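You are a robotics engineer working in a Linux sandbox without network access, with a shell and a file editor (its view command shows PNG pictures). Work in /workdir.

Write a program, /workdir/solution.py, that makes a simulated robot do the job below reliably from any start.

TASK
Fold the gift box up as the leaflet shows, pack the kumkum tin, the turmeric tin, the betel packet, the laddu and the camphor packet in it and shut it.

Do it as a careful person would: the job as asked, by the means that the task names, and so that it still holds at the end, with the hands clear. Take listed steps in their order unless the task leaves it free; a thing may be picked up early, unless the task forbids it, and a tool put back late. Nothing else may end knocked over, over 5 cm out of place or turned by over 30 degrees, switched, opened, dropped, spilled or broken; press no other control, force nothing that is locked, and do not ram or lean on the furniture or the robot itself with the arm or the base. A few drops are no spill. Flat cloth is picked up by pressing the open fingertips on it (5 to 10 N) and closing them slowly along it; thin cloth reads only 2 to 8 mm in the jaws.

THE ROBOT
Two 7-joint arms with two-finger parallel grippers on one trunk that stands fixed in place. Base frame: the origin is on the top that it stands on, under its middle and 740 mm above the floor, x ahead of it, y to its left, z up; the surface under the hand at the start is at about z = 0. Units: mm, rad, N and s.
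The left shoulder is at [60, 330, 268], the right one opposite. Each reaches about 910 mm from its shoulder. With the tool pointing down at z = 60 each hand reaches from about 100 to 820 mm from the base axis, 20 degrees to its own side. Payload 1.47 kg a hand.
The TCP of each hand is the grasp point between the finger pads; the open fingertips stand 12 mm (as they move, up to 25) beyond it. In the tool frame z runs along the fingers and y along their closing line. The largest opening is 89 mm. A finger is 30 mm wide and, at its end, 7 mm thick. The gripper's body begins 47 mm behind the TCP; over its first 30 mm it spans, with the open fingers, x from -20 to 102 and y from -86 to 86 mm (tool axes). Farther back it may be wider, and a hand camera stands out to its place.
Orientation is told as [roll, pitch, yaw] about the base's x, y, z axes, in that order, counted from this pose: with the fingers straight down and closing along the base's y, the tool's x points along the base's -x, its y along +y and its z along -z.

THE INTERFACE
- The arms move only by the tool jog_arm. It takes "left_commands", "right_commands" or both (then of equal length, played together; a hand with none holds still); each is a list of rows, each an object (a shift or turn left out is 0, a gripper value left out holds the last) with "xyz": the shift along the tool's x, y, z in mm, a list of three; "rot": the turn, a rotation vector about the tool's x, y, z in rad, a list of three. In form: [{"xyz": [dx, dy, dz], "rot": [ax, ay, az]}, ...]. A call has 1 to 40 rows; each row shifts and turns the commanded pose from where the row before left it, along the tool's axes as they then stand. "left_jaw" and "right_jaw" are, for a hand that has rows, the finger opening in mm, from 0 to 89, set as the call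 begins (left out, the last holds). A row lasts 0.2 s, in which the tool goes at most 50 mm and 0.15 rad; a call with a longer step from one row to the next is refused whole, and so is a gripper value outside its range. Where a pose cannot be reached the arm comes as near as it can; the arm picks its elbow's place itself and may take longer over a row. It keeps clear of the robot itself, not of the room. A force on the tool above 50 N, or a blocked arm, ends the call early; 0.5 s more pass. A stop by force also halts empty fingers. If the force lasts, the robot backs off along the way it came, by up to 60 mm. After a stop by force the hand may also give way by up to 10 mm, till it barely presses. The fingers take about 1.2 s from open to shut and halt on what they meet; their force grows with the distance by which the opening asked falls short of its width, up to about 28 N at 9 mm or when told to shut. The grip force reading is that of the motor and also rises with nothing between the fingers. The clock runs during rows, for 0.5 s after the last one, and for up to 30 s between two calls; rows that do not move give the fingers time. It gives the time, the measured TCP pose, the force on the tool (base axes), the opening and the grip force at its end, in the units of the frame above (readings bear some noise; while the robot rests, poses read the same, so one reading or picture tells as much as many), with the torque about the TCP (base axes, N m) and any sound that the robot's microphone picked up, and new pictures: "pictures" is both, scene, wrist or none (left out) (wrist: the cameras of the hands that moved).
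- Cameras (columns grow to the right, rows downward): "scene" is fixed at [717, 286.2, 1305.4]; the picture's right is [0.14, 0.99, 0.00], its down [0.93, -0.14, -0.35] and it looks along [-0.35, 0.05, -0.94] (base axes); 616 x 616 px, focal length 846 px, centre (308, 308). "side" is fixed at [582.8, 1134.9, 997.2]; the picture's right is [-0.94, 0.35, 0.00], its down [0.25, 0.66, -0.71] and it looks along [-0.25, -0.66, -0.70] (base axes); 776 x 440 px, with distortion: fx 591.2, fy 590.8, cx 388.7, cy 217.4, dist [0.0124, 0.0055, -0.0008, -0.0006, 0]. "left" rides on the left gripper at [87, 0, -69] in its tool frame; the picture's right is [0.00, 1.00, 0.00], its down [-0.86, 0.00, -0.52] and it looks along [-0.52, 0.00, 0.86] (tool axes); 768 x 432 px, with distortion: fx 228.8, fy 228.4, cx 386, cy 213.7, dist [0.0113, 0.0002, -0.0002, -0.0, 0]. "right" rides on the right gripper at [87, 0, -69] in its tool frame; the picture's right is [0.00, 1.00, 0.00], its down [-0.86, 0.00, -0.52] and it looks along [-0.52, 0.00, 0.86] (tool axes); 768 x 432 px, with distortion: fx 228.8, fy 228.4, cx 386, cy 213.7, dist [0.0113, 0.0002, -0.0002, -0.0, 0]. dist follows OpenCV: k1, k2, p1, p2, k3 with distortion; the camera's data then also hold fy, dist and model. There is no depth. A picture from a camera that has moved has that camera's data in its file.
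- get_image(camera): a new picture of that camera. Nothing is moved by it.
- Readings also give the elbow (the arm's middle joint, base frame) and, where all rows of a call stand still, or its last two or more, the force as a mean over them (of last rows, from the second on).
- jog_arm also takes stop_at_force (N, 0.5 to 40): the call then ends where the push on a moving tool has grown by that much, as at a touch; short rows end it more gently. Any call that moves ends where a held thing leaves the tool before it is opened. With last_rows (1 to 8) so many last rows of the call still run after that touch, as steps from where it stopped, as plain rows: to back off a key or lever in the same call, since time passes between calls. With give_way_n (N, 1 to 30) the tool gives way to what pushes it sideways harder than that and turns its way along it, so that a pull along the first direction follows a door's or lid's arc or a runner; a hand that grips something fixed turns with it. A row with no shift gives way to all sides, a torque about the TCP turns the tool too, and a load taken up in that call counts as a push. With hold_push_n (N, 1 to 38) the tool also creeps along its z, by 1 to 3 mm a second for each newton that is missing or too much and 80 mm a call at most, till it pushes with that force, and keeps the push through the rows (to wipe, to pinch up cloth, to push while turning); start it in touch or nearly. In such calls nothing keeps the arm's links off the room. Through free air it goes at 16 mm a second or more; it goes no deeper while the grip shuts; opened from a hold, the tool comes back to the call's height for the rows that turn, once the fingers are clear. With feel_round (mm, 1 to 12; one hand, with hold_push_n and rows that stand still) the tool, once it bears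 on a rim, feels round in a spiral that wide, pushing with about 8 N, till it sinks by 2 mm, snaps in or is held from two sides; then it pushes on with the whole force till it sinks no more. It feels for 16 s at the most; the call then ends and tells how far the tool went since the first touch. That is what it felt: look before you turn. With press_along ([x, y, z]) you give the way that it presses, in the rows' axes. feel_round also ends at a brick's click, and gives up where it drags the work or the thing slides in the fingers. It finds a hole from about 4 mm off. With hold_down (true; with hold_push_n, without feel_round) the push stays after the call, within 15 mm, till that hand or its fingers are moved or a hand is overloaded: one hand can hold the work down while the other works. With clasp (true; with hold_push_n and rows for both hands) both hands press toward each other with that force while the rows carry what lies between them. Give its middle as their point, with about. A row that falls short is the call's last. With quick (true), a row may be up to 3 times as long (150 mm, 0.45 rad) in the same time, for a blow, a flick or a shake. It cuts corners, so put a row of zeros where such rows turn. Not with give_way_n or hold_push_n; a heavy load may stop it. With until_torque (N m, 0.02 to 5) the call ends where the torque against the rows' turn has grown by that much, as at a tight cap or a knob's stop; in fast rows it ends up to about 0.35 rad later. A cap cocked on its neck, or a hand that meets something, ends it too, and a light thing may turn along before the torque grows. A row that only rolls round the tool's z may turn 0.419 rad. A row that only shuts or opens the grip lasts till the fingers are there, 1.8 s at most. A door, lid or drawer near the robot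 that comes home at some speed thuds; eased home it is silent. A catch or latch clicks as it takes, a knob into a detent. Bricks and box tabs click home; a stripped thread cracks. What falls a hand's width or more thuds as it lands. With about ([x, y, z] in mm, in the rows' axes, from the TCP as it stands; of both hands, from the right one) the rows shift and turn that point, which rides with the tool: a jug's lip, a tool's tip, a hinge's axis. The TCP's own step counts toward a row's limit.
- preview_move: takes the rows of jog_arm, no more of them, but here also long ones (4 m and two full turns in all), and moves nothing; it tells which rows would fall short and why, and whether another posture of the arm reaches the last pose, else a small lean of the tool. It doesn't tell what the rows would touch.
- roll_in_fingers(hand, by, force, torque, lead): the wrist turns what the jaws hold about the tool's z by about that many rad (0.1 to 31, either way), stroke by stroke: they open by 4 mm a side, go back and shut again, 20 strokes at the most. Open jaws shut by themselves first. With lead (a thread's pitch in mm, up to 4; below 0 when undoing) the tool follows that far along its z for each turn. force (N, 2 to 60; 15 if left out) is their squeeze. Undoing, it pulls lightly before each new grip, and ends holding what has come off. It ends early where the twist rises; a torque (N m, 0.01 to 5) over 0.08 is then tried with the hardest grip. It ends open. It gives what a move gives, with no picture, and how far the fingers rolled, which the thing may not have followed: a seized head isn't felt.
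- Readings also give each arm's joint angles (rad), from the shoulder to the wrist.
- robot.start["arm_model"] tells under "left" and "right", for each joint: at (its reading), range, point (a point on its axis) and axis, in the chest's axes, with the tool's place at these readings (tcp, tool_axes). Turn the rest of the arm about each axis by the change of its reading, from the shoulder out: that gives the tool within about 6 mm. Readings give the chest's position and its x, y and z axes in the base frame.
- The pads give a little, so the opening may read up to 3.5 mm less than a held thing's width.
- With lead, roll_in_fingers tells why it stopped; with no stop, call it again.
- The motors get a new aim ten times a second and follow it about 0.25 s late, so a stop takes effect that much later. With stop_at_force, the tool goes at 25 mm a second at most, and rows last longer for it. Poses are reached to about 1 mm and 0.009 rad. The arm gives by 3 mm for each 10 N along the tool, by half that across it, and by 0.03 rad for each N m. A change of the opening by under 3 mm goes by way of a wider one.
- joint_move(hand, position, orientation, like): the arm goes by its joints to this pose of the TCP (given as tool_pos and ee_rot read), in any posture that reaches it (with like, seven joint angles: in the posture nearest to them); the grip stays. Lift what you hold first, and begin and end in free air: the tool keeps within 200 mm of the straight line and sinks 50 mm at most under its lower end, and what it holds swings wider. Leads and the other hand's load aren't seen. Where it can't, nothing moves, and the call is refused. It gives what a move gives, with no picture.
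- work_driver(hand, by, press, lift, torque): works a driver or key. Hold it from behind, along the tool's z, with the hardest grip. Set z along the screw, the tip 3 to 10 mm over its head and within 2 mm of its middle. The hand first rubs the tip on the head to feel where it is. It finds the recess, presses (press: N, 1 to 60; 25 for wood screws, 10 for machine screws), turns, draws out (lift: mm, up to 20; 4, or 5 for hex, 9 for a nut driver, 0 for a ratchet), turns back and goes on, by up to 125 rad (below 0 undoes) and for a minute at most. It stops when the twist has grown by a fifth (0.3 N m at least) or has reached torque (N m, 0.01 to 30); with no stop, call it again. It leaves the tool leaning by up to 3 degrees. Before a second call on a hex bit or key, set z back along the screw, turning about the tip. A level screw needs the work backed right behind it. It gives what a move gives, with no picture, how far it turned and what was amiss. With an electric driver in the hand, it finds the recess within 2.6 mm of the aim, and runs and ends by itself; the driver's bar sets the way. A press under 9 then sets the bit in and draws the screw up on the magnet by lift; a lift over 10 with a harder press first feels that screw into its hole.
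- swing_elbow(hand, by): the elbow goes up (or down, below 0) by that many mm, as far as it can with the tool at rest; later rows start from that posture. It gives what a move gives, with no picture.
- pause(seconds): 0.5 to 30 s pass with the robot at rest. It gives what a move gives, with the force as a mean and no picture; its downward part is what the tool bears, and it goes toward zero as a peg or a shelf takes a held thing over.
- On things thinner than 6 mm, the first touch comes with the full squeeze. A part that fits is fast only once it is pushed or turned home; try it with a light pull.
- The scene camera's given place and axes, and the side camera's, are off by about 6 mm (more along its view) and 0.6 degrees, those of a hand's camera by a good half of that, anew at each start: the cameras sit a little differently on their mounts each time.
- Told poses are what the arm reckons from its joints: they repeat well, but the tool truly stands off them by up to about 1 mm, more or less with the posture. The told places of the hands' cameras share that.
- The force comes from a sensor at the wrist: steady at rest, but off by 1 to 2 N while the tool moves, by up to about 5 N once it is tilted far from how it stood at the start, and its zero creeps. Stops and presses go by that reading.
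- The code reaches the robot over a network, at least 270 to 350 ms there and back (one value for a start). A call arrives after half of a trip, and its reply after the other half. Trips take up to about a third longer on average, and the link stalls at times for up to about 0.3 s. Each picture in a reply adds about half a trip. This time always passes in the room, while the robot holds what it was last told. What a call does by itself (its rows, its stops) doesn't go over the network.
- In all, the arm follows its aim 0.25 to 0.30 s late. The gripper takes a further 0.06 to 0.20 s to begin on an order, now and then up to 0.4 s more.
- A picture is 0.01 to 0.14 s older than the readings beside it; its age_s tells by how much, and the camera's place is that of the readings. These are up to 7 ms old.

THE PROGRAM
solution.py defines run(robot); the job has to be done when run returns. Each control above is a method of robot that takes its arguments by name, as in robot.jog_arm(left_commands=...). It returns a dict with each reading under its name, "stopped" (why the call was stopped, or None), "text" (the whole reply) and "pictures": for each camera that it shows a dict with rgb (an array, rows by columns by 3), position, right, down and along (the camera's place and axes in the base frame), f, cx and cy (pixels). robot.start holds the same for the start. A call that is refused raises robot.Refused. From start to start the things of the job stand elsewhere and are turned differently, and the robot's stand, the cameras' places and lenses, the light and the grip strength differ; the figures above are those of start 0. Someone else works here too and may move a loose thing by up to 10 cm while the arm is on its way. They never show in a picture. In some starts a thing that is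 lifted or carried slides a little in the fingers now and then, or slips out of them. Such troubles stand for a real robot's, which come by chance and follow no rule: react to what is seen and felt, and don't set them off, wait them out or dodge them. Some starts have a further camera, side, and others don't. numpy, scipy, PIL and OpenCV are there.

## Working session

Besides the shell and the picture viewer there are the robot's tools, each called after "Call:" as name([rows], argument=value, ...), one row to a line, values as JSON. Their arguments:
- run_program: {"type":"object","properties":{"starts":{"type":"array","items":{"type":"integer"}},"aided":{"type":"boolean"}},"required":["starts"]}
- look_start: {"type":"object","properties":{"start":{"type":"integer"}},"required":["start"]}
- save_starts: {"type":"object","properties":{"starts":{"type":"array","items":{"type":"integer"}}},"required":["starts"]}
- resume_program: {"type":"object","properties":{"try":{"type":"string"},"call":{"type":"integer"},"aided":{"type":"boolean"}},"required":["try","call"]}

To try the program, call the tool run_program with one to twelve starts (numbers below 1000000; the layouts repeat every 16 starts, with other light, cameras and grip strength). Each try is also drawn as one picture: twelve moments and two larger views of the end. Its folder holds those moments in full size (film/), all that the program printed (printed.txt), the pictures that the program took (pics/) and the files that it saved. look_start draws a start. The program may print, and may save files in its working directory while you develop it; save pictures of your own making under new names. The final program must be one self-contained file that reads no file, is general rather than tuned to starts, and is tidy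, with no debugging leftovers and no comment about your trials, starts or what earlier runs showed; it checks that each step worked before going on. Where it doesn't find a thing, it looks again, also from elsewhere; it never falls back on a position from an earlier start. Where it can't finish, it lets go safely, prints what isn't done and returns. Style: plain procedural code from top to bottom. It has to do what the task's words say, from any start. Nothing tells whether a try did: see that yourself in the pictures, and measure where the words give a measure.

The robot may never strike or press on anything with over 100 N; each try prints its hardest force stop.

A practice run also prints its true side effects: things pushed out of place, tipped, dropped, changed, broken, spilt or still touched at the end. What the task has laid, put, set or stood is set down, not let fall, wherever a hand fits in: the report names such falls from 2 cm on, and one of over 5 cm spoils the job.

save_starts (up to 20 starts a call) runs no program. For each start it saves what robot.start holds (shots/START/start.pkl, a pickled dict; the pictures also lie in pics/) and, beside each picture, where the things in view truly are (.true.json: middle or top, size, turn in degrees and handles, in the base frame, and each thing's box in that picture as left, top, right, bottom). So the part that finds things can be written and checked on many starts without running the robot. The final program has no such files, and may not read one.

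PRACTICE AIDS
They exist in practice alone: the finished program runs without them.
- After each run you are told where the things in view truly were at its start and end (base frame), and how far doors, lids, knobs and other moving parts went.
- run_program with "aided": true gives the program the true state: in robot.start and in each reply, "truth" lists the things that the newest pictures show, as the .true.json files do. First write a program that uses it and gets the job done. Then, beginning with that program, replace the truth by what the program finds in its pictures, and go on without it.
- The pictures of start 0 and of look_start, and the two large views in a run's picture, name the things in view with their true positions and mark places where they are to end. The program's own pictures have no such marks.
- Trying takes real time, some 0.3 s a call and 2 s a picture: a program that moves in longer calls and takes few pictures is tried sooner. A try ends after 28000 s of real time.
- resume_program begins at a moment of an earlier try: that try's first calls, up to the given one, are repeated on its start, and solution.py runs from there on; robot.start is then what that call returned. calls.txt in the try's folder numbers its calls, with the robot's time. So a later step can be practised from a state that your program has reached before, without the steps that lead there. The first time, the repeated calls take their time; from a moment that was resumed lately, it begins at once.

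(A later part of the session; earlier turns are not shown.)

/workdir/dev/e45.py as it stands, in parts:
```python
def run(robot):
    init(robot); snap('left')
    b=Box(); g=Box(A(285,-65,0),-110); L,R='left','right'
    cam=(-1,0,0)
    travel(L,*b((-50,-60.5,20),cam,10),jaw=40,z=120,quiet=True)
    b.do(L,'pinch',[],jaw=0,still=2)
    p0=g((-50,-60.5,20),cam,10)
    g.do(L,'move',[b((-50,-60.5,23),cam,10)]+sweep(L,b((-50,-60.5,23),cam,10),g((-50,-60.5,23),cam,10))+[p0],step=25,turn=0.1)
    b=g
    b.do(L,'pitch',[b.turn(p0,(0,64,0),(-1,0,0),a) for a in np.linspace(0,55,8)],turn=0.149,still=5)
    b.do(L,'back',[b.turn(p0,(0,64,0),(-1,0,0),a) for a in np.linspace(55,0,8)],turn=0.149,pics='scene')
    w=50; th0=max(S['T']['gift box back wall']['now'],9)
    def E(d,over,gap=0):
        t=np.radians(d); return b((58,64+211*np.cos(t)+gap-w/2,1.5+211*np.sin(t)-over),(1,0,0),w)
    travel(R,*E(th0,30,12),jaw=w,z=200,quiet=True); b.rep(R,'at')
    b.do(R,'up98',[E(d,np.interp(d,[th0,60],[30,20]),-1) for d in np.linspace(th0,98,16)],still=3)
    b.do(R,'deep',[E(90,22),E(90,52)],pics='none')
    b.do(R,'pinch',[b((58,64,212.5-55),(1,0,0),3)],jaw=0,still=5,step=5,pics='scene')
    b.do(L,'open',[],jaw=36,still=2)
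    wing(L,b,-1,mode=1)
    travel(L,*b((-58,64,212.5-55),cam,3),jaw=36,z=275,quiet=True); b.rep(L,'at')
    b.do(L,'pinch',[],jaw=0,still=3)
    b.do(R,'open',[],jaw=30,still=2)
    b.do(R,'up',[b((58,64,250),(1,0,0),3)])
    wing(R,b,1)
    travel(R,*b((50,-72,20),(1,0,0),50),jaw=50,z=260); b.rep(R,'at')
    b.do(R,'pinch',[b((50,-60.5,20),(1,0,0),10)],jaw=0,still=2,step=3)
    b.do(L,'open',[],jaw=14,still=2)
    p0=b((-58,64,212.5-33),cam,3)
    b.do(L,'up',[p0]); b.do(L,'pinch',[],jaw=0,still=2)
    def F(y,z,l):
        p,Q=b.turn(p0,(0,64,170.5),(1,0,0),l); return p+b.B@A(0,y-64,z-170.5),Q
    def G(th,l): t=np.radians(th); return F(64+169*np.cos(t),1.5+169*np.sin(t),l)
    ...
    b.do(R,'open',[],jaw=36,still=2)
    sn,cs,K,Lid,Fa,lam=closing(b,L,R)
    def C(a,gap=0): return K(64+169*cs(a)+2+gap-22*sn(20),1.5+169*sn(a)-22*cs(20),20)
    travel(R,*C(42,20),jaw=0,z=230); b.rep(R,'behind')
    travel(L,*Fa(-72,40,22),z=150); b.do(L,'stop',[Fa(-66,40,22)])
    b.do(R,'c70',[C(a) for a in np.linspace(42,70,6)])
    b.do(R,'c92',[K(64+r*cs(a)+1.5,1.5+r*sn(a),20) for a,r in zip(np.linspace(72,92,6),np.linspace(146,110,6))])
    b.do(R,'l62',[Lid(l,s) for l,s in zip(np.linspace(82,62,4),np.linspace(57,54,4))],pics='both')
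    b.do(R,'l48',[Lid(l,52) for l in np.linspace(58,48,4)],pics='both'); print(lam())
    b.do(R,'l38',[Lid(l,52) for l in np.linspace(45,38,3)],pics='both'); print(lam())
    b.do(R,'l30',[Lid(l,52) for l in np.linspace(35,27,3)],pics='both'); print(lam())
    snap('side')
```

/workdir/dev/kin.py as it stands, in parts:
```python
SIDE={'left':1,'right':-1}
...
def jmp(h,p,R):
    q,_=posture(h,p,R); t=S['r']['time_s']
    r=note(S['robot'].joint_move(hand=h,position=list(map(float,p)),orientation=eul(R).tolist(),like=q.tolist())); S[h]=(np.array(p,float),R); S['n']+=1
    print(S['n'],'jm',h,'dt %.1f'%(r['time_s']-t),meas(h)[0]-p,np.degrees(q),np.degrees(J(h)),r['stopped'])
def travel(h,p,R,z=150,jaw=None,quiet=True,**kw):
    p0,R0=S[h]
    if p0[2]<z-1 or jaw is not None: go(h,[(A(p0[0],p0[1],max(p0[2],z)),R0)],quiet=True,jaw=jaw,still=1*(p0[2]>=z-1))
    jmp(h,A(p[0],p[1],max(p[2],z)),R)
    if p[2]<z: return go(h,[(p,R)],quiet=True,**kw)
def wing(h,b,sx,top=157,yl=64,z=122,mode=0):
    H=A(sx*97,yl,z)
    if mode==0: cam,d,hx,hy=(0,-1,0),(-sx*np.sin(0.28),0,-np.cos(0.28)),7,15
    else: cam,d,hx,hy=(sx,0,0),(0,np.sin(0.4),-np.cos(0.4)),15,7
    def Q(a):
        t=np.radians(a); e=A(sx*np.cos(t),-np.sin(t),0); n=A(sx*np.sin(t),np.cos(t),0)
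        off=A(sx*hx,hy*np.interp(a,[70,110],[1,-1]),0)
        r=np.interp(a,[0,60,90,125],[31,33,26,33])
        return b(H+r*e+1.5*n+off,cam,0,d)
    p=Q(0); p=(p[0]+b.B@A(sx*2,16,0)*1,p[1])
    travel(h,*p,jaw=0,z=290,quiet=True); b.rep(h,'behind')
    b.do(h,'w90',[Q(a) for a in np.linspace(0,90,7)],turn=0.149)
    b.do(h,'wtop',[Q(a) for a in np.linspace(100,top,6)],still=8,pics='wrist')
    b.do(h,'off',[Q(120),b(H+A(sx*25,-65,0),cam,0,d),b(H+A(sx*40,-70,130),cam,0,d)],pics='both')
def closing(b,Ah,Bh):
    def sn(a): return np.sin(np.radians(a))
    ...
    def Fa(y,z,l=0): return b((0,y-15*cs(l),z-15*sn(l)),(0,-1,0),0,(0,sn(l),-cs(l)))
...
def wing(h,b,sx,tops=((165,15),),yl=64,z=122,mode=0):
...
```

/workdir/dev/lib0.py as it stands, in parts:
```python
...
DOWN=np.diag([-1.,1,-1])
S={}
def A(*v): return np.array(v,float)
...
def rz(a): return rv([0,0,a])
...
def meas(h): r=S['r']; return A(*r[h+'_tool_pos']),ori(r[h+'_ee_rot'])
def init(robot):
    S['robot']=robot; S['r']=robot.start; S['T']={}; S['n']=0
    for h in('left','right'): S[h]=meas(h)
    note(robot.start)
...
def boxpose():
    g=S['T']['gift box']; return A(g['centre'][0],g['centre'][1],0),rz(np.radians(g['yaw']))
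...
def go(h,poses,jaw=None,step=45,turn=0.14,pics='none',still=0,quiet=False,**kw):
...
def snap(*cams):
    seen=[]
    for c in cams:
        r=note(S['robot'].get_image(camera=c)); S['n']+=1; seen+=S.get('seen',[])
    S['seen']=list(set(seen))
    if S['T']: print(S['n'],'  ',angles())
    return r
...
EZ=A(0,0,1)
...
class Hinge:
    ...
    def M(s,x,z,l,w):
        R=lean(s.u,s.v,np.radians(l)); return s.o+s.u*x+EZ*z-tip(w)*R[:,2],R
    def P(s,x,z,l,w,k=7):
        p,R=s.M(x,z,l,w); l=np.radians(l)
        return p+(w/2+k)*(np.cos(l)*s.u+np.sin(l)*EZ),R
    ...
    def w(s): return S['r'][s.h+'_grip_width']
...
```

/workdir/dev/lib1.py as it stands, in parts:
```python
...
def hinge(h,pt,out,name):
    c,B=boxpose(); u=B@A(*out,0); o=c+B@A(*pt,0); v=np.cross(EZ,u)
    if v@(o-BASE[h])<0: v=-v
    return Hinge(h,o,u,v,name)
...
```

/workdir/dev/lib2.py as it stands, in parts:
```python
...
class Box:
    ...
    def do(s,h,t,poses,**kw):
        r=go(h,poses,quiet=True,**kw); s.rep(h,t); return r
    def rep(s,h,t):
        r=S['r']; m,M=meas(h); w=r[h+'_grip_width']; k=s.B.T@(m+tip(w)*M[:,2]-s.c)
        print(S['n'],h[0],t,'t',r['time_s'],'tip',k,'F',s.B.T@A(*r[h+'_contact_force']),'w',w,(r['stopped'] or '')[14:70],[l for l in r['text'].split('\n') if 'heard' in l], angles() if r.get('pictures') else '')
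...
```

Call:
resume_program(try="067_start6", call=177, aided=true)

```text
start 6: the program ran to its end; ended at 480 s after 15 calls; force stops 0; side effects: gift box lid is still touched; gift box flap is still touched; picture: runs/068_start6/film.png
truly, at the start (base frame, mm): gift box middle [587.0, 462.0, 2.0], turned -127.0 degrees; kumkum tin middle [439.0, 122.0, 19.0], turned 19.0 degrees; gift box inside top [588.0, 461.0, 3.0], turned -127.0 degrees; turmeric tin middle [507.0, 169.0, 19.0], turned 23.0 degrees; betel packet middle [360.0, 256.0, 19.0], turned 31.0 degrees; laddu middle [435.0, 211.0, 24.0], turned 27.0 degrees; camphor packet middle [434.0, 302.0, 19.0], turned 35.0 degrees; gift box right front ear middle [439.0, 415.0, 2.0], turned to -0.0 degrees (shut 90.0, open 0.0); gift box inner wall middle [470.0, 551.0, 2.0], turned to -0.0 degrees (shut 90.0, open 0.0); gift box wall top middle [492.0, 534.0, 2.0], turned to -0.0 degrees (shut 90.0, open 0.0); gift box front wall middle [515.0, 516.0, 2.0], turned to -0.0 degrees (shut 90.0, open 0.0); gift box right side middle [510.0, 361.0, 2.0], turned to 0.0 degrees (shut 90.0, open 0.0); gift box left front ear middle [592.0, 618.0, 2.0], turned to -0.0 degrees (shut 90.0, open 0.0); gift box leaflet middle [459.0, 803.0, 133.0], turned 36.0 degrees; purple felt board middle [435.0, 211.0, 5.0], turned 29.0 degrees; gift box right back ear middle [582.0, 307.0, 2.0], turned to 0.0 degrees (shut 90.0, open 0.0)
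truly, at the end (base frame, mm): gift box middle [271.0, -61.0, 2.0], turned -110.0 degrees; kumkum tin middle [442.0, 126.0, 19.0], turned 20.0 degrees; gift box inside top [272.0, -62.0, 3.0], turned -110.0 degrees; turmeric tin middle [509.0, 174.0, 19.0], turned 24.0 degrees; betel packet middle [361.0, 259.0, 19.0], turned 32.0 degrees; laddu middle [437.0, 215.0, 24.0], turned 28.0 degrees; camphor packet middle [434.0, 306.0, 19.0], turned 36.0 degrees; gift box lid flap middle [345.0, -88.0, 191.0], turned to 1.0 degrees (shut 90.0, open 0.0); gift box right lid wing middle [305.0, -197.0, 113.0], turned to 0.1 degrees (shut 90.0, open 0.0); gift box lid middle [344.0, -88.0, 111.0], turned to 14.3 degrees (shut 90.0, open 0.0); gift box right back ear middle [303.0, -151.0, 28.0], turned to 88.6 degrees (shut 90.0, open 0.0); gift box back wall middle [337.0, -85.0, 27.0], turned to 74.5 degrees (shut 90.0, open 0.0); gift box left lid wing middle [359.0, 6.0, 114.0], turned to 101.7 degrees (shut 90.0, open 0.0); gift box right side middle [236.0, -157.0, 28.0], turned to 89.6 degrees (shut 90.0, open 0.0); gift box wall top middle [213.0, -40.0, 53.0], turned to 86.1 degrees (shut 90.0, open 0.0); gift box left back ear middle [353.0, -13.0, 28.0], turned to 88.4 degrees (shut 90.0, open 0.0)
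truly, parts that move: gift box right front ear turns from 90 (shut) to 0 (open) degrees: -0 at the start, -0 to 90 on the way, 89.6 at the end; gift box inner wall turns from 90 (shut) to 0 (open) degrees: -0 at the start, -0 to 93.3 on the way, 93.1 at the end; gift box wall top turns from 90 (shut) to 0 (open) degrees: -0 at the start, -0 to 93.9 on the way, 86.1 at the end; gift box front wall turns from 90 (shut) to 0 (open) degrees: -0 at the start, -0 to 90.5 on the way, 89.4 at the end; gift box right side turns from 90 (shut) to 0 (open) degrees: 0 at the start, 0 to 89.7 on the way, 89.6 at the end; gift box left front ear turns from 90 (shut) to 0 (open) degrees: -0 at the start, -0 to 89.6 on the way, 89.6 at the end; gift box right back ear turns from 90 (shut) to 0 (open) degrees: 0 at the start, 0 to 88.9 on the way, 88.6 at the end; gift box left side turns from 90 (shut) to 0 (open) degrees: 89.8 at the start, 89 to 89.8 on the way, 89 at the end
2 jm left dt 1.9 [-0.   0.1 -0.1] [ 42.5 -24.9  -0.  143.3 -24.3  31.7 129.9] [ 44.7 -24.8  -2.1 143.1 -25.7  32.  131. ] None
3 l behind t 442.7 tip [-145.1   98.1  123. ] F [-0.4  0.2  1.4] w 0.0  [] 
4 l w90 t 444.9 tip [-115.1   37.4  121. ] F [-2.7  1.   0.1] w 0.0  [] 
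5 l wtop t 447.1 tip [-82.7  43.8 120.2] F [-3.1 -1.7  0.1] w 0.0  [] box [270.0, -62.0, 2.0] yaw -110.0 tilt 0 | bw=74 lbe=88 lfe=90 llw=149 ls=89 l=15 lf=2 rbe=88 rlw=0
6 l rel t 449.1 tip [-132.1   19.   121.6] F [-0.  -0.2 -0.1] w 0.0  [] box [271.0, -61.0, 2.0] yaw -110.0 tilt 0 | bw=74 lbe=88 lfe=90 llw=78 ls=89 l=15 lf=1 rbe=89 rlw=0
7 l wtop t 455.3 tip [-82.1  44.6 121.2] F [-1.7 -1.7  0.3] w 0.0  [] box [271.0, -62.0, 2.0] yaw -110.0 tilt 0 | bw=74 lbe=88 lfe=90 llw=151 ls=89 l=15 lf=1 rbe=89 rlw=0
8 l rel t 457.3 tip [-132.    18.5  121.3] F [-0.4  0.7 -0.1] w 0.0  [] box [271.0, -61.0, 2.0] yaw -110.0 tilt 0 | bw=74 lbe=88 lfe=90 llw=88 ls=89 l=15 lf=1 rbe=89 rlw=0
9 l wtop t 459.9 tip [-79.7  49.8 121.5] F [-0.1 -2.3  0.3] w 0.0  [] box [272.0, -61.0, 2.0] yaw -110.0 tilt 0 | bw=74 lbe=88 lfe=90 llw=161 ls=89 l=15 lf=1 rbe=89 rlw=0
10 l rel t 461.9 tip [-131.7   19.2  121.5] F [-0.2 -0.1  0.2] w 0.0  [] box [271.0, -61.0, 2.0] yaw -110.0 tilt 0 | bw=74 lbe=88 lfe=90 llw=92 ls=89 l=14 lf=1 rbe=89 rlw=0
11 l wtop t 468.1 tip [-79.6  50.  121.1] F [-0.1 -1.7 -0.1] w 0.0  [] box [272.0, -61.0, 2.0] yaw -110.0 tilt 0 | bw=74 lbe=88 lfe=90 llw=162 ls=89 l=15 lf=1 rbe=89 rlw=0
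12 l rel t 470.1 tip [-132.    19.   121.8] F [-0.4  0.1  0. ] w 0.0  [] box [271.0, -61.0, 2.0] yaw -110.0 tilt 0 | bw=74 lbe=88 lfe=90 llw=96 ls=89 l=14 lf=1 rbe=89 rlw=0
13 l wtop t 476.3 tip [-78.6  56.2 121.1] F [-0.3 -2.7  0.2] w 0.0  [] box [273.0, -61.0, 2.0] yaw -111.0 tilt 0 | bw=74 lbe=88 lfe=90 llw=171 ls=89 l=15 lf=1 rbe=89 rlw=0
14 l rel t 478.3 tip [-132.2   19.3  121.2] F [ 0.  -0.3 -0.1] w 0.0  [] box [271.0, -61.0, 2.0] yaw -110.0 tilt 0 | bw=74 lbe=88 lfe=90 llw=102 ls=89 l=14 lf=1 rbe=89 rlw=0
15 l off t 479.9 tip [-136.6   -6.3  251.2] F [-0.6 -0.4  0. ] w 0.0  []
```

```bash
cd /workdir; tail -1 runs/068_start6/calls.txt; python3 - <<'EOF'
s=open('/workdir/dev/e45.py').read()
i=s.index("    travel(L,*b((-58,64,212.5-55)")
s='''def run(robot):
    init(robot)
    b=Box(A(285,-65,0),-110); L,R='left','right'; cam=(-1,0,0)
'''+s[i:].replace("wing(R,b,1)","wing(R,b,1,tops=((170,12),))").replace(",pics='both')\n    b.do(R,'l48'",")\n    b.do(R,'l48'").replace("    snap('side')\n","")
s+='''    b.do(L,'out',[Fa(-88,48,15),Fa(-92,80)],pics='both')
    snap('side')
'''
open('/workdir/dev/e47.py','w').write(s)
EOF
cat dev/lib0.py dev/lib1.py dev/lib2.py dev/kin.py dev/e47.py > solution.py
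```

```text
192 479.9 s jog_arm
```

Call:
resume_program(try="068_start6", call=192, aided=true)

```text
start 6: the program ran to its end; ended at 574 s after 42 calls; force stops 0; side effects: gift box lid is still touched; picture: runs/069_start6/film.png
truly, at the start (base frame, mm): gift box middle [587.0, 462.0, 2.0], turned -127.0 degrees; kumkum tin middle [439.0, 122.0, 19.0], turned 19.0 degrees; gift box inside top [588.0, 461.0, 3.0], turned -127.0 degrees; turmeric tin middle [507.0, 169.0, 19.0], turned 23.0 degrees; betel packet middle [360.0, 256.0, 19.0], turned 31.0 degrees; laddu middle [435.0, 211.0, 24.0], turned 27.0 degrees; camphor packet middle [434.0, 302.0, 19.0], turned 35.0 degrees; gift box right front ear middle [439.0, 415.0, 2.0], turned to -0.0 degrees (shut 90.0, open 0.0); gift box inner wall middle [470.0, 551.0, 2.0], turned to -0.0 degrees (shut 90.0, open 0.0); gift box wall top middle [492.0, 534.0, 2.0], turned to -0.0 degrees (shut 90.0, open 0.0); gift box front wall middle [515.0, 516.0, 2.0], turned to -0.0 degrees (shut 90.0, open 0.0); gift box right side middle [510.0, 361.0, 2.0], turned to 0.0 degrees (shut 90.0, open 0.0); gift box left front ear middle [592.0, 618.0, 2.0], turned to -0.0 degrees (shut 90.0, open 0.0); gift box leaflet middle [459.0, 803.0, 133.0], turned 36.0 degrees; purple felt board middle [435.0, 211.0, 5.0], turned 29.0 degrees; gift box right back ear middle [582.0, 307.0, 2.0], turned to 0.0 degrees (shut 90.0, open 0.0)
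truly, at the end (base frame, mm): gift box middle [283.0, -66.0, 2.0], turned -110.0 degrees; kumkum tin middle [442.0, 126.0, 19.0], turned 20.0 degrees; turmeric tin middle [509.0, 174.0, 19.0], turned 24.0 degrees; betel packet middle [361.0, 259.0, 19.0], turned 32.0 degrees; laddu middle [437.0, 215.0, 24.0], turned 28.0 degrees; camphor packet middle [434.0, 306.0, 19.0], turned 36.0 degrees; gift box lid middle [294.0, -70.0, 81.0], turned to 61.1 degrees (shut 90.0, open 0.0); gift box lid flap middle [228.0, -47.0, 98.0], turned to 57.9 degrees (shut 90.0, open 0.0); gift box wall top middle [226.0, -46.0, 53.0], turned to 85.7 degrees (shut 90.0, open 0.0); gift box back wall middle [344.0, -88.0, 27.0], turned to 90.5 degrees (shut 90.0, open 0.0); gift box front wall middle [223.0, -45.0, 27.0], turned to 89.4 degrees (shut 90.0, open 0.0); gift box inner wall middle [230.0, -47.0, 28.0], turned to 93.5 degrees (shut 90.0, open 0.0); gift box left lid wing middle [315.0, 21.0, 66.0], turned to 101.6 degrees (shut 90.0, open 0.0); gift box right lid wing middle [251.0, -157.0, 66.0], turned to 93.6 degrees (shut 90.0, open 0.0); gift box left side middle [318.0, 29.0, 27.0], turned to 89.0 degrees (shut 90.0, open 0.0); gift box right side middle [249.0, -162.0, 27.0], turned to 89.5 degrees (shut 90.0, open 0.0)
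truly, parts that move: gift box right front ear turns from 90 (shut) to 0 (open) degrees: -0 at the start, -0 to 89.7 on the way, 89.6 at the end; gift box inner wall turns from 90 (shut) to 0 (open) degrees: -0 at the start, -0 to 94.5 on the way, 93.5 at the end; gift box wall top turns from 90 (shut) to 0 (open) degrees: -0 at the start, -0 to 86.1 on the way, 85.7 at the end; gift box front wall turns from 90 (shut) to 0 (open) degrees: -0 at the start, -0 to 90.1 on the way, 89.4 at the end; gift box right side turns from 90 (shut) to 0 (open) degrees: 0 at the start, 0 to 89.6 on the way, 89.5 at the end; gift box left front ear turns from 90 (shut) to 0 (open) degrees: -0 at the start, -0 to 89.7 on the way, 89.6 at the end; gift box right back ear turns from 90 (shut) to 0 (open) degrees: 0 at the start, 0 to 90.1 on the way, 90.1 at the end; gift box lid flap turns from 90 (shut) to 0 (open) degrees: -1 at the start, -3.3 to 113.8 on the way, 57.9 at the end
-39.6   3.7 145.6   2.2  74.1 167.6] None
16 r at t 521.8 tip [ 50.8 -72.2  20.5] F [-0.4  0.4 -0.1] w 49.9  [] 
17 r pinch t 523.8 tip [ 50.5 -60.8  19.9] F [-0.1 -2.   0. ] w 9.8  [] 
18 l open t 525.2 tip [-58.   63.9 156.7] F [-0.2  0.2 -0.2] w 14.0  [] 
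19 l up t 526.3 tip [-58.1  63.4 179.2] F [-0.1  0.6 -0.2] w 14.0  [] 
20 l pinch t 528.1 tip [-58.2  63.9 179.9] F [-0.2  1.3 -0.2] w 2.7  [] 
21 l low t 530.6 tip [-58.4 215.5  81.6] F [-0.3  0.2  0.7] w 2.7  [] 
22 l roll t 534.2 tip [-57.8 214.   71.2] F [-0.5  1.9  1.8] w 2.7  [] 
23 l back t 536.3 tip [-58.2 181.4 129.9] F [-0.4  2.   1.4] w 3.1  [] 
24 l open t 538.1 tip [-58.1 181.1 129.4] F [-0.2  0.  -0.5] w 30.0  [] 
25 l off t 539.9 tip [-58.3 165.2 248.1] F [-0.3 -0.1 -0.1] w 30.0  [] box [285.0, -67.0, 2.0] yaw -110.0 tilt 0 | bw=37 fw=90 iw=94 lfe=90 lf=58 rbe=86 rfe=90 rs=90 wt=86
27 jm left dt 1.8 [-0.3  0.1 -0.3] [ 31.8 -26.6  -0.  134.6   0.   72.  101.8] [ 33.7 -26.9  -1.5 134.9  -0.7  71.7 102.5] None
28 r open t 545.7 tip [ 50.2 -60.3  20.7] F [-0.6  0.5  0. ] w 35.5  [] 
30 jm right dt 3.6 [ 0.9  0.5 -0.1] [17.2 13.9  0.  98.1 12.  84.3 34.3] [17.1 14.2  0.3 97.6 11.8 84.6 34.6] None
31 r behind t 552.9 tip [  0.7 218.3  88.4] F [ 1.1  1.3 -1. ] w 0.0  [] 
32 jm left dt 5.0 [-0.3 -0.4  0. ] [ 76.1 -16.2  -0.  151.6 -31.8  36.2 -99.4] [ 76.1 -16.1   0.  151.6 -31.7  36.1 -99.4] None
34 l stop t 560.4 tip [  0.3 -80.   34.9] F [-0.4  0.1 -0.3] w 0.0  [] 
35 r c70 t 562.5 tip [  0.2 131.2 135.1] F [ 1.2  1.9 -0.3] w 0.0  [] 
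36 r c92 t 564.6 tip [  0.2  76.6 107. ] F [ 1.4  2.5 -0.1] w 0.0  [] 
37 r l62 t 566.4 tip [ 0.  55.6 97.7] F [1.4 4.2 2. ] w 0.0  [] 
38 r l48 t 568.0 tip [-0.3 44.9 88.1] F [0.8 3.8 2.2] w 0.0  [] box [283.0, -66.0, 2.0] yaw -110.0 tilt 0 | bw=90 fw=90 iw=94 lfe=90 llw=102 l=39 lf=58 rlw=94 wt=86
49.80582186305794
39 r l38 t 569.7 tip [-0.5 38.2 81.9] F [1.  2.8 2.6] w 0.0  [] box [283.0, -66.0, 2.0] yaw -110.0 tilt 0 | bw=90 fw=90 iw=94 lbe=90 lfe=90 llw=102 l=49 lf=58 wt=86
39.76811582110936
40 r l30 t 571.5 tip [-0.  32.9 73.4] F [0.2 2.5 1.9] w 0.0  [] box [283.0, -66.0, 2.0] yaw -110.0 tilt 0 | bw=90 fw=90 iw=94 lbe=90 lfe=90 l=61 lf=58 rbe=90 wt=86
28.251731406653192
41 l out t 573.4 tip [   0.1 -106.8   80.4] F [-0.2 -0.2 -0.1] w 0.0  [] box [283.0, -66.0, 2.0] yaw -110.0 tilt 0 | bw=90 fw=90 iw=94 llw=102 ls=89 l=61 lf=58 rlw=94 rs=90 wt=86
42    box [283.0, -66.0, 2.0] yaw -110.0 tilt 0 | bw=90 fw=89 iw=94 llw=102 ls=89 l=61 lf=58 rlw=94 rs=90 wt=86
```

```bash
cd /workdir; tail -2 runs/069_start6/calls.txt; cat > dev/e48.py <<'EOF'
def run(robot):
    init(robot)
    b=Box(A(283,-66,0),-110); L,R='left','right'
    sn,cs,K,Lid,Fa,lam=closing(b,L,R)
    def T(a,over=13): return Fa(-39+ -42*cs(a)-1.5*sn(a),110.5-42*sn(a)-over)
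    b.do(L,'t29',[T(29)],pics='none')
    b.do(L,'t50',[T(a) for a in (36,43,50)],pics='both'); b.rep(R,'B'); print(lam())
    b.do(L,'t76',[T(a,12) for a in (58,66,72,77)],pics='both'); b.rep(R,'B'); print(lam())
    b.do(R,'l22',[Lid(l,52) for l in (25,21)],pics='both'); print(lam()); b.rep(L,'A')
    b.do(R,'l16',[Lid(l,52) for l in (18,15)],pics='both'); print(lam()); b.rep(L,'A')
    b.do(L,'away',[Fa(-75,62),Fa(-90,140)],pics='both'); print(lam())
    b.do(R,'l5',[Lid(l,52) for l in (10,5)],pics='scene'); print(lam())
    b.do(R,'l-4',[Lid(l,52) for l in (0,-4)],pics='scene'); print(lam())
    b.do(R,'up',[Lid(l,52) for l in (5,15,30)],still=10,pics='both'); print(lam())
    snap('side')
EOF
cat dev/lib0.py dev/lib1.py dev/lib2.py dev/kin.py dev/e48.py > solution.py
```

```text
233 573.4 s jog_arm
234 574.0 s get_image
```

Call:
resume_program(try="069_start6", call=233, aided=true)

```text
start 6: the program ran to its end; ended at 592 s after 10 calls; force stops 0; side effects: none; picture: runs/070_start6/film.png
truly, at the start (base frame, mm): gift box middle [587.0, 462.0, 2.0], turned -127.0 degrees; kumkum tin middle [439.0, 122.0, 19.0], turned 19.0 degrees; gift box inside top [588.0, 461.0, 3.0], turned -127.0 degrees; turmeric tin middle [507.0, 169.0, 19.0], turned 23.0 degrees; betel packet middle [360.0, 256.0, 19.0], turned 31.0 degrees; laddu middle [435.0, 211.0, 24.0], turned 27.0 degrees; camphor packet middle [434.0, 302.0, 19.0], turned 35.0 degrees; gift box right front ear middle [439.0, 415.0, 2.0], turned to -0.0 degrees (shut 90.0, open 0.0); gift box inner wall middle [470.0, 551.0, 2.0], turned to -0.0 degrees (shut 90.0, open 0.0); gift box wall top middle [492.0, 534.0, 2.0], turned to -0.0 degrees (shut 90.0, open 0.0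); gift box front wall middle [515.0, 516.0, 2.0], turned to -0.0 degrees (shut 90.0, open 0.0); gift box right side middle [510.0, 361.0, 2.0], turned to 0.0 degrees (shut 90.0, open 0.0); gift box left front ear middle [592.0, 618.0, 2.0], turned to -0.0 degrees (shut 90.0, open 0.0); gift box leaflet middle [459.0, 803.0, 133.0], turned 36.0 degrees; purple felt board middle [435.0, 211.0, 5.0], turned 29.0 degrees; gift box right back ear middle [582.0, 307.0, 2.0], turned to 0.0 degrees (shut 90.0, open 0.0)
truly, at the end (base frame, mm): kumkum tin middle [442.0, 126.0, 19.0], turned 20.0 degrees; turmeric tin middle [509.0, 174.0, 19.0], turned 24.0 degrees; betel packet middle [361.0, 259.0, 19.0], turned 32.0 degrees; laddu middle [437.0, 215.0, 24.0], turned 28.0 degrees; camphor packet middle [434.0, 306.0, 19.0], turned 36.0 degrees; gift box lid middle [286.0, -68.0, 52.0], turned to 92.4 degrees (shut 90.0, open 0.0); gift box back wall middle [341.0, -88.0, 27.0], turned to 87.6 degrees (shut 90.0, open 0.0); gift box wall top middle [222.0, -45.0, 53.0], turned to 85.7 degrees (shut 90.0, open 0.0); gift box left lid wing middle [315.0, 20.0, 34.0], turned to 101.4 degrees (shut 90.0, open 0.0); gift box lid flap middle [230.0, -48.0, 31.0], turned to 87.2 degrees (shut 90.0, open 0.0); gift box right lid wing middle [251.0, -157.0, 34.0], turned to 93.5 degrees (shut 90.0, open 0.0); gift box inner wall middle [226.0, -46.0, 28.0], turned to 93.5 degrees (shut 90.0, open 0.0); gift box left side middle [314.0, 30.0, 27.0], turned to 89.3 degrees (shut 90.0, open 0.0); gift box front wall middle [219.0, -44.0, 27.0], turned to 89.4 degrees (shut 90.0, open 0.0); gift box right side middle [245.0, -162.0, 27.0], turned to 89.5 degrees (shut 90.0, open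 0.0); purple felt board middle [437.0, 215.0, 5.0], turned 30.0 degrees
truly, parts that move: gift box right front ear turns from 90 (shut) to 0 (open) degrees: -0 at the start, -0 to -0 on the way, -0 at the end; gift box inner wall turns from 90 (shut) to 0 (open) degrees: -0 at the start, -0 to 94.5 on the way, 93.5 at the end; gift box wall top turns from 90 (shut) to 0 (open) degrees: -0 at the start, -0 to 86.1 on the way, 85.7 at the end; gift box front wall turns from 90 (shut) to 0 (open) degrees: -0 at the start, -0 to 90.1 on the way, 89.4 at the end; gift box right side turns from 90 (shut) to 0 (open) degrees: 0 at the start, 0 to 89.6 on the way, 89.5 at the end; gift box left front ear turns from 90 (shut) to 0 (open) degrees: -0 at the start, -0 to 89.7 on the way, 89.6 at the end; gift box right back ear turns from 90 (shut) to 0 (open) degrees: 0 at the start, 0 to 90.1 on the way, 89.6 at the end; gift box lid flap turns from 90 (shut) to 0 (open) degrees: 1 at the start, -3.3 to 113.8 on the way, 87.2 at the end
1 l t29 t 574.7 tip [ -0.1 -92.2  76. ] F [-0.2 -0.8 -0.1] w 0.0  [] 
2 l t50 t 576.2 tip [  0.1 -82.7  65.4] F [ 0.6 -1.7 -0.2] w 0.0  [] box [283.0, -66.0, 2.0] yaw -110.0 tilt 0 | bw=90 fw=89 iw=94 lbe=90 llw=102 l=61 lf=78 rbe=90 wt=86
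2 r B t 576.2 tip [-1.5 35.1 73.7] F [1.  2.9 2.5] w 0.0  [] box [283.0, -66.0, 2.0] yaw -110.0 tilt 0 | bw=90 fw=89 iw=94 lbe=90 llw=102 l=61 lf=78 rbe=90 wt=86
29.781864914209482
3 l t76 t 578.2 tip [ -0.3 -65.6  57.1] F [-0.8 -2.6 -0.1] w 0.0  [] box [284.0, -66.0, 2.0] yaw -110.0 tilt 0 | bw=90 fw=89 iw=94 lbe=90 llw=102 l=60 lf=104 rbe=90 wt=86
3 r B t 578.2 tip [-1.6 35.5 74.2] F [1.2 3.3 3.1] w 0.0  [] box [284.0, -66.0, 2.0] yaw -110.0 tilt 0 | bw=90 fw=89 iw=94 lbe=90 llw=102 l=60 lf=104 rbe=90 wt=86
30.50034401688195
4 r l22 t 579.8 tip [-1.1 32.7 71. ] F [-0.   3.3  4.1] w 0.0  [] box [283.0, -67.0, 2.0] yaw -110.0 tilt 0 | bw=90 fw=89 iw=94 lbe=90 llw=102 ls=89 l=66 lf=106 rlw=94 wt=86
23.99137447400077
4 l A t 579.8 tip [  0.3 -66.2  56.8] F [ 0.1 -2.2  0.1] w 0.0  [] box [283.0, -67.0, 2.0] yaw -110.0 tilt 0 | bw=90 fw=89 iw=94 lbe=90 llw=102 ls=89 l=66 lf=106 rlw=94 wt=86
5 r l16 t 581.4 tip [-1.1 31.  67.7] F [-0.3  3.5  4.4] w 0.0  [] box [283.0, -67.0, 2.0] yaw -110.0 tilt 0 | bw=90 fw=89 iw=94 lbe=90 llw=102 ls=89 l=72 lf=105 rlw=94 wt=86
18.088856839441032
5 l A t 581.4 tip [ -0.1 -66.4  56.6] F [-0.4 -3.   0.3] w 0.0  [] box [283.0, -67.0, 2.0] yaw -110.0 tilt 0 | bw=90 fw=89 iw=94 lbe=90 llw=102 ls=89 l=72 lf=105 rlw=94 wt=86
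6 l away t 583.1 tip [   0.3 -105.2  140.2] F [-0.4  0.1 -0.2] w 0.0  [] box [282.0, -66.0, 2.0] yaw -110.0 tilt 0 | bw=90 fw=89 iw=94 lbe=90 llw=102 ls=89 l=73 lf=99 rlw=94 wt=86
16.682012974300655
7 r l5 t 584.7 tip [-0.7 26.9 59.6] F [-1.6  1.3  1.7] w 0.0  [] box [280.0, -66.0, 2.0] yaw -110.0 tilt 0 | bw=89 fw=89 iw=94 lbe=90 llw=102 ls=89 l=86 lf=93 rlw=94 wt=86
5.321391219003541
8 r l-4 t 587.4 tip [-0.4 26.8 56.1] F [-1.4  1.4  3.4] w 0.0  [] box [280.0, -66.0, 2.0] yaw -110.0 tilt 0 | bw=88 fw=89 iw=94 lbe=90 llw=101 ls=89 l=92 lf=88 rlw=94 wt=86
0.10073406925107345
9 r up t 591.6 tip [-0.3 35.4 75.9] F [ 1.6  1.5 -0.5] w 0.0  [] box [279.0, -66.0, 2.0] yaw -110.0 tilt 0 | bw=88 fw=89 iw=94 lbe=90 llw=101 ls=89 l=92 lf=87 rlw=94 wt=86
33.60232282869383
10    box [279.0, -66.0, 2.0] yaw -110.0 tilt 0 | bw=88 fw=89 iw=94 llw=101 ls=89 l=92 lf=87 rlw=94 rs=90 wt=86
```

```bash
cd /workdir; cat > dev/e49.py <<'EOF'
def pass1(H,L,inset,dep,ang,turn,close):
    h=H.h; w0=L+5+inset; l0=-np.degrees(2.0/w0); x0=-inset-7
    travel(h,*H.P(x0,11,l0,w0),jaw=w0,quiet=True,z=110)
    go(h,[H.P(x0,-6,l0,w0)],step=1,stop_at_force=3,quiet=True)
    z0=(meas(h)[0]-H.P(x0,0,l0,w0)[0])[2]
    go(h,[H.P(x0,z0-dep+1.5,l0,w0)],quiet=True); f0=S['r'][h+'_contact_force'][2]
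    go(h,[H.P(x0+3,z0-dep,l0,w0-7)],jaw=w0-close,still=2,quiet=True); w=H.w(); f1=S['r'][h+'_contact_force'][2]; g1=S['r'][h+'_gripper_force']
    x1=x0+(w0-w)/2
    r=go(h,[H.P(x1,z0-dep,l,w) for l in np.linspace(l0,ang,1+int(np.ceil(np.radians(ang-l0)/turn)))[1:]],turn=0.15,still=3,quiet=True,pics='wrist')
    a1=S['T']['gift box '+H.name]['now']; f2=r[h+'_contact_force'][2]; g2=r[h+'_gripper_force']; w2=H.w(); st=(r['stopped'] or '')[14:50]
    go(h,[H.M(L/2,40,10,w0)],jaw=w0,pics='wrist',quiet=True)
    print('RESULT',inset,dep,ang,turn,close,'| z0 %.1f F %.0f %.0f %.0f gf %.0f %.0f w %.1f %.1f'%(z0,f0,f1,f2,g1,g2,w0-w,w0-w2),'| peak',a1,'rest',S['T']['gift box '+H.name]['now'],st)
def run(robot):
    init(robot)
    rng=np.random.default_rng(int(abs(robot.start['pictures']['scene']['position'][0])*10))
    c,B=boxpose()
    for pt,out,name in (((101.6,0),(1,0),'right side'),((-101.6,0),(-1,0),'left side')):
        p=c+B@A(pt[0]*1.2,0,0); h='left' if p[1]>0 else 'right'
        if abs(c[1])<200:
            o='right' if h=='left' else 'left'; s=SIDE[o]; travel(o,A(330,s*380,300),rz(np.pi)@DOWN,z=250)
        pass1(hinge(h,pt,out,name),51.4,rng.choice([15,28]),rng.choice([3.,4.5]),rng.choice([18,24]),rng.choice([0.08,0.149]),12)
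        go(h,[(S[h][0]+EZ*80,S[h][1])],quiet=True)
EOF
sed -i "s/^    print(S\['n'\],'jm',h,'dt/    if r['stopped'] or S.get('v'): print(S['n'],'jm',h,'dt/" dev/kin.py
cat dev/lib0.py dev/lib1.py dev/lib2.py dev/kin.py dev/e49.py > solution.py
```

```text
(no output)
```

Call:
run_program(starts=[6,22,38,3,19,35,10,26,42,9,25,41], aided=true)

```text
start 6: the program ran to its end; ended at 33 s after 18 calls; force stops 0; side effects: none; picture: runs/071_start6/film.png
truly, at the start (base frame, mm): gift box middle [587.0, 462.0, 2.0], turned -127.0 degrees; kumkum tin middle [439.0, 122.0, 19.0], turned 19.0 degrees; gift box inside top [588.0, 461.0, 3.0], turned -127.0 degrees; turmeric tin middle [507.0, 169.0, 19.0], turned 23.0 degrees; betel packet middle [360.0, 256.0, 19.0], turned 31.0 degrees; laddu middle [435.0, 211.0, 24.0], turned 27.0 degrees; camphor packet middle [434.0, 302.0, 19.0], turned 35.0 degrees; gift box right front ear middle [439.0, 415.0, 2.0], turned to -0.0 degrees (shut 90.0, open 0.0); gift box inner wall middle [470.0, 551.0, 2.0], turned to -0.0 degrees (shut 90.0, open 0.0); gift box wall top middle [492.0, 534.0, 2.0], turned to -0.0 degrees (shut 90.0, open 0.0); gift box front wall middle [515.0, 516.0, 2.0], turned to -0.0 degrees (shut 90.0, open 0.0); gift box right side middle [510.0, 361.0, 2.0], turned to 0.0 degrees (shut 90.0, open 0.0); gift box left front ear middle [592.0, 618.0, 2.0], turned to -0.0 degrees (shut 90.0, open 0.0); gift box leaflet middle [459.0, 803.0, 133.0], turned 36.0 degrees; purple felt board middle [435.0, 211.0, 5.0], turned 29.0 degrees; gift box right back ear middle [582.0, 307.0, 2.0], turned to 0.0 degrees (shut 90.0, open 0.0)
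truly, at the end (base frame, mm): gift box middle [590.0, 463.0, 2.0], turned -127.0 degrees; kumkum tin middle [439.0, 122.0, 19.0], turned 19.0 degrees; gift box inside top [591.0, 461.0, 3.0], turned -127.0 degrees; turmeric tin middle [507.0, 169.0, 19.0], turned 23.0 degrees; betel packet middle [360.0, 256.0, 19.0], turned 31.0 degrees; laddu middle [435.0, 211.0, 24.0], turned 27.0 degrees; camphor packet middle [434.0, 302.0, 19.0], turned 35.0 degrees; gift box left side middle [666.0, 564.0, 2.0], turned to 0.1 degrees (shut 90.0, open 0.0); gift box left front ear middle [594.0, 618.0, 2.0], turned to 0.0 degrees (shut 90.0, open 0.0); gift box left back ear middle [737.0, 510.0, 2.0], turned to 0.0 degrees (shut 90.0, open 0.0); gift box front wall middle [518.0, 517.0, 2.0], turned to 0.0 degrees (shut 90.0, open 0.0); gift box back wall middle [661.0, 408.0, 2.0], turned to 0.0 degrees (shut 90.0, open 0.0); gift box wall top middle [495.0, 534.0, 2.0], turned to 0.0 degrees (shut 90.0, open 0.0); gift box left lid wing middle [801.0, 448.0, 2.0], turned to 0.0 degrees (shut 90.0, open 0.0); gift box inner wall middle [472.0, 551.0, 2.0], turned to 0.0 degrees (shut 90.0, open 0.0); gift box lid middle [729.0, 358.0, 2.0], turned to -0.0 degrees (shut 90.0, open 0.0)
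truly, parts that move: gift box right front ear turns from 90 (shut) to 0 (open) degrees: -0 at the start, -0 to -0 on the way, 0 at the end; gift box inner wall turns from 90 (shut) to 0 (open) degrees: -0 at the start, -0 to -0 on the way, 0 at the end; gift box wall top turns from 90 (shut) to 0 (open) degrees: -0 at the start, -0 to -0 on the way, 0 at the end; gift box front wall turns from 90 (shut) to 0 (open) degrees: -0 at the start, -0 to -0 on the way, 0 at the end; gift box right side turns from 90 (shut) to 0 (open) degrees: 0 at the start, 0 to 1.1 on the way, 1.1 at the end; gift box left front ear turns from 90 (shut) to 0 (open) degrees: -0 at the start, -0 to -0 on the way, 0 at the end; gift box right back ear turns from 90 (shut) to 0 (open) degrees: 0 at the start, 0 to 0 on the way, 0 at the end; gift box back wall turns from 90 (shut) to 0 (open) degrees: -0 at the start, -0 to -0 on the way, 0 at the end
RESULT 15 3.0 18 0.149 12 | z0 3.7 F 1 6 1 gf 6 1 w 10.2 11.7 | peak 1.1 rest 1.1  3 (left hand): the held thing left 
RESULT 15 4.5 18 0.149 12 | z0 3.4 F 4 8 1 gf 4 0 w 10.6 12.1 | peak 0.1 rest 0.1  3 (left hand): the held thing left

start 22: the program ran to its end; ended at 38 s after 18 calls; force stops 0; side effects: none; picture: runs/071_start22/film.png
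truly, at the start (base frame, mm): gift box middle [587.0, 462.0, 2.0], turned -127.0 degrees; kumkum tin middle [439.0, 122.0, 19.0], turned 19.0 degrees; gift box inside top [588.0, 461.0, 3.0], turned -127.0 degrees; turmeric tin middle [507.0, 169.0, 19.0], turned 23.0 degrees; betel packet middle [360.0, 256.0, 19.0], turned 31.0 degrees; laddu middle [435.0, 211.0, 24.0], turned 27.0 degrees; camphor packet middle [434.0, 302.0, 19.0], turned 35.0 degrees; gift box inner wall middle [470.0, 551.0, 2.0], turned to -0.0 degrees (shut 90.0, open 0.0); gift box wall top middle [492.0, 534.0, 2.0], turned to -0.0 degrees (shut 90.0, open 0.0); gift box right front ear middle [439.0, 415.0, 2.0], turned to -0.0 degrees (shut 90.0, open 0.0); gift box front wall middle [515.0, 516.0, 2.0], turned to -0.0 degrees (shut 90.0, open 0.0); purple felt board middle [435.0, 211.0, 5.0], turned 29.0 degrees; gift box leaflet middle [459.0, 803.0, 133.0], turned 36.0 degrees; gift box right side middle [510.0, 361.0, 2.0], turned to 0.0 degrees (shut 90.0, open 0.0); gift box left front ear middle [592.0, 618.0, 2.0], turned to -0.0 degrees (shut 90.0, open 0.0); gift box right back ear middle [582.0, 307.0, 2.0], turned to 0.0 degrees (shut 90.0, open 0.0)
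truly, at the end (base frame, mm): gift box middle [585.0, 462.0, 2.0], turned -127.0 degrees; kumkum tin middle [439.0, 122.0, 19.0], turned 19.0 degrees; gift box inside top [587.0, 461.0, 3.0], turned -127.0 degrees; turmeric tin middle [507.0, 169.0, 19.0], turned 23.0 degrees; betel packet middle [360.0, 256.0, 19.0], turned 31.0 degrees; laddu middle [435.0, 211.0, 24.0], turned 27.0 degrees; camphor packet middle [434.0, 302.0, 19.0], turned 35.0 degrees; gift box left side middle [661.0, 564.0, 2.0], turned to 1.3 degrees (shut 90.0, open 0.0); gift box left back ear middle [733.0, 511.0, 2.0], turned to 0.2 degrees (shut 90.0, open 0.0); gift box left front ear middle [589.0, 618.0, 2.0], turned to 0.1 degrees (shut 90.0, open 0.0); gift box back wall middle [657.0, 409.0, 2.0], turned to 0.0 degrees (shut 90.0, open 0.0); gift box front wall middle [513.0, 516.0, 2.0], turned to 0.1 degrees (shut 90.0, open 0.0); gift box left lid wing middle [797.0, 450.0, 2.0], turned to 0.0 degrees (shut 90.0, open 0.0); gift box wall top middle [490.0, 533.0, 2.0], turned to -0.0 degrees (shut 90.0, open 0.0); gift box inner wall middle [467.0, 550.0, 2.0], turned to -0.0 degrees (shut 90.0, open 0.0); gift box lid middle [725.0, 358.0, 2.0], turned to -0.0 degrees (shut 90.0, open 0.0)
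truly, parts that move: gift box inner wall turns from 90 (shut) to 0 (open) degrees: -0 at the start, -0 to -0 on the way, -0 at the end; gift box wall top turns from 90 (shut) to 0 (open) degrees: -0 at the start, -0 to -0 on the way, -0 at the end; gift box right front ear turns from 90 (shut) to 0 (open) degrees: -0 at the start, -0 to -0 on the way, 0 at the end; gift box front wall turns from 90 (shut) to 0 (open) degrees: -0 at the start, -0 to 0.1 on the way, 0.1 at the end; gift box right side turns from 90 (shut) to 0 (open) degrees: 0 at the start, 0 to 0.5 on the way, 0.5 at the end; gift box left front ear turns from 90 (shut) to 0 (open) degrees: -0 at the start, -0 to 0.1 on the way, 0.1 at the end; gift box right back ear turns from 90 (shut) to 0 (open) degrees: 0 at the start, 0 to 0 on the way, 0 at the end; gift box back wall turns from 90 (shut) to 0 (open) degrees: -0 at the start, -0 to -0 on the way, 0 at the end
RESULT 15 4.5 24 0.08 12 | z0 3.0 F 4 0 3 gf 0 0 w 10.2 12.2 | peak 0.5 rest 0.5 
RESULT 15 3.0 18 0.149 12 | z0 2.7 F 3 5 4 gf 5 0 w 12.2 11.8 | peak 1.3 rest 1.3  1 (left hand): the held thing left

start 38: the program ran to its end; ended at 36 s after 18 calls; force stops 0; side effects: none; picture: runs/071_start38/film.png
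truly, at the start (base frame, mm): gift box middle [587.0, 462.0, 2.0], turned -127.0 degrees; kumkum tin middle [439.0, 122.0, 19.0], turned 19.0 degrees; gift box inside top [588.0, 461.0, 3.0], turned -127.0 degrees; turmeric tin middle [507.0, 169.0, 19.0], turned 23.0 degrees; betel packet middle [360.0, 256.0, 19.0], turned 31.0 degrees; laddu middle [435.0, 211.0, 24.0], turned 27.0 degrees; camphor packet middle [434.0, 302.0, 19.0], turned 35.0 degrees; gift box right front ear middle [439.0, 415.0, 2.0], turned to -0.0 degrees (shut 90.0, open 0.0); gift box wall top middle [492.0, 534.0, 2.0], turned to -0.0 degrees (shut 90.0, open 0.0); gift box front wall middle [515.0, 516.0, 2.0], turned to -0.0 degrees (shut 90.0, open 0.0); gift box inner wall middle [470.0, 551.0, 2.0], turned to -0.0 degrees (shut 90.0, open 0.0); gift box right side middle [510.0, 361.0, 2.0], turned to 0.0 degrees (shut 90.0, open 0.0); gift box right back ear middle [582.0, 307.0, 2.0], turned to 0.0 degrees (shut 90.0, open 0.0); gift box left front ear middle [592.0, 618.0, 2.0], turned to -0.0 degrees (shut 90.0, open 0.0); gift box back wall middle [659.0, 408.0, 2.0], turned to -0.0 degrees (shut 90.0, open 0.0); gift box left side middle [664.0, 564.0, 2.0], turned to 0.0 degrees (shut 90.0, open 0.0)
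truly, at the end (base frame, mm): gift box middle [589.0, 463.0, 2.0], turned -127.0 degrees; kumkum tin middle [439.0, 122.0, 19.0], turned 19.0 degrees; gift box inside top [590.0, 462.0, 3.0], turned -127.0 degrees; turmeric tin middle [507.0, 169.0, 19.0], turned 23.0 degrees; betel packet middle [360.0, 256.0, 19.0], turned 31.0 degrees; laddu middle [435.0, 211.0, 24.0], turned 27.0 degrees; camphor packet middle [434.0, 302.0, 19.0], turned 35.0 degrees; gift box left side middle [666.0, 564.0, 2.0], turned to 1.1 degrees (shut 90.0, open 0.0); gift box left front ear middle [594.0, 619.0, 2.0], turned to 0.2 degrees (shut 90.0, open 0.0); gift box left back ear middle [737.0, 510.0, 2.0], turned to 0.1 degrees (shut 90.0, open 0.0); gift box front wall middle [517.0, 517.0, 2.0], turned to 0.1 degrees (shut 90.0, open 0.0); gift box back wall middle [660.0, 409.0, 2.0], turned to 0.0 degrees (shut 90.0, open 0.0); gift box wall top middle [494.0, 535.0, 2.0], turned to 0.0 degrees (shut 90.0, open 0.0); gift box left lid wing middle [800.0, 448.0, 2.0], turned to 0.0 degrees (shut 90.0, open 0.0); gift box inner wall middle [472.0, 552.0, 2.0], turned to 0.0 degrees (shut 90.0, open 0.0); gift box lid middle [727.0, 358.0, 2.0], turned to -0.0 degrees (shut 90.0, open 0.0)
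truly, parts that move: gift box right front ear turns from 90 (shut) to 0 (open) degrees: -0 at the start, -0 to -0 on the way, 0 at the end; gift box wall top turns from 90 (shut) to 0 (open) degrees: -0 at the start, -0 to -0 on the way, 0 at the end; gift box front wall turns from 90 (shut) to 0 (open) degrees: -0 at the start, -0 to 0.1 on the way, 0.1 at the end; gift box inner wall turns from 90 (shut) to 0 (open) degrees: -0 at the start, -0 to -0 on the way, 0 at the end; gift box right side turns from 90 (shut) to 0 (open) degrees: 0 at the start, 0 to 0.4 on the way, 0.4 at the end; gift box right back ear turns from 90 (shut) to 0 (open) degrees: 0 at the start, 0 to 0 on the way, 0 at the end; gift box left front ear turns from 90 (shut) to 0 (open) degrees: -0 at the start, -0 to 0.2 on the way, 0.2 at the end; gift box back wall turns from 90 (shut) to 0 (open) degrees: -0 at the start, -0 to -0 on the way, 0 at the end
RESULT 28 3.0 24 0.149 12 | z0 3.4 F 2 6 0 gf 6 0 w 9.5 12.4 | peak 0.4 rest 0.4  4 (left hand): the held thing left 
RESULT 15 4.5 24 0.08 12 | z0 3.1 F 4 5 0 gf 4 0 w 9.8 12.1 | peak 1.1 rest 1.1  4 (left hand): the held thing left

start 3: the program ran to its end; ended at 32 s after 18 calls; force stops 0; side effects: none; picture: runs/071_start3/film.png
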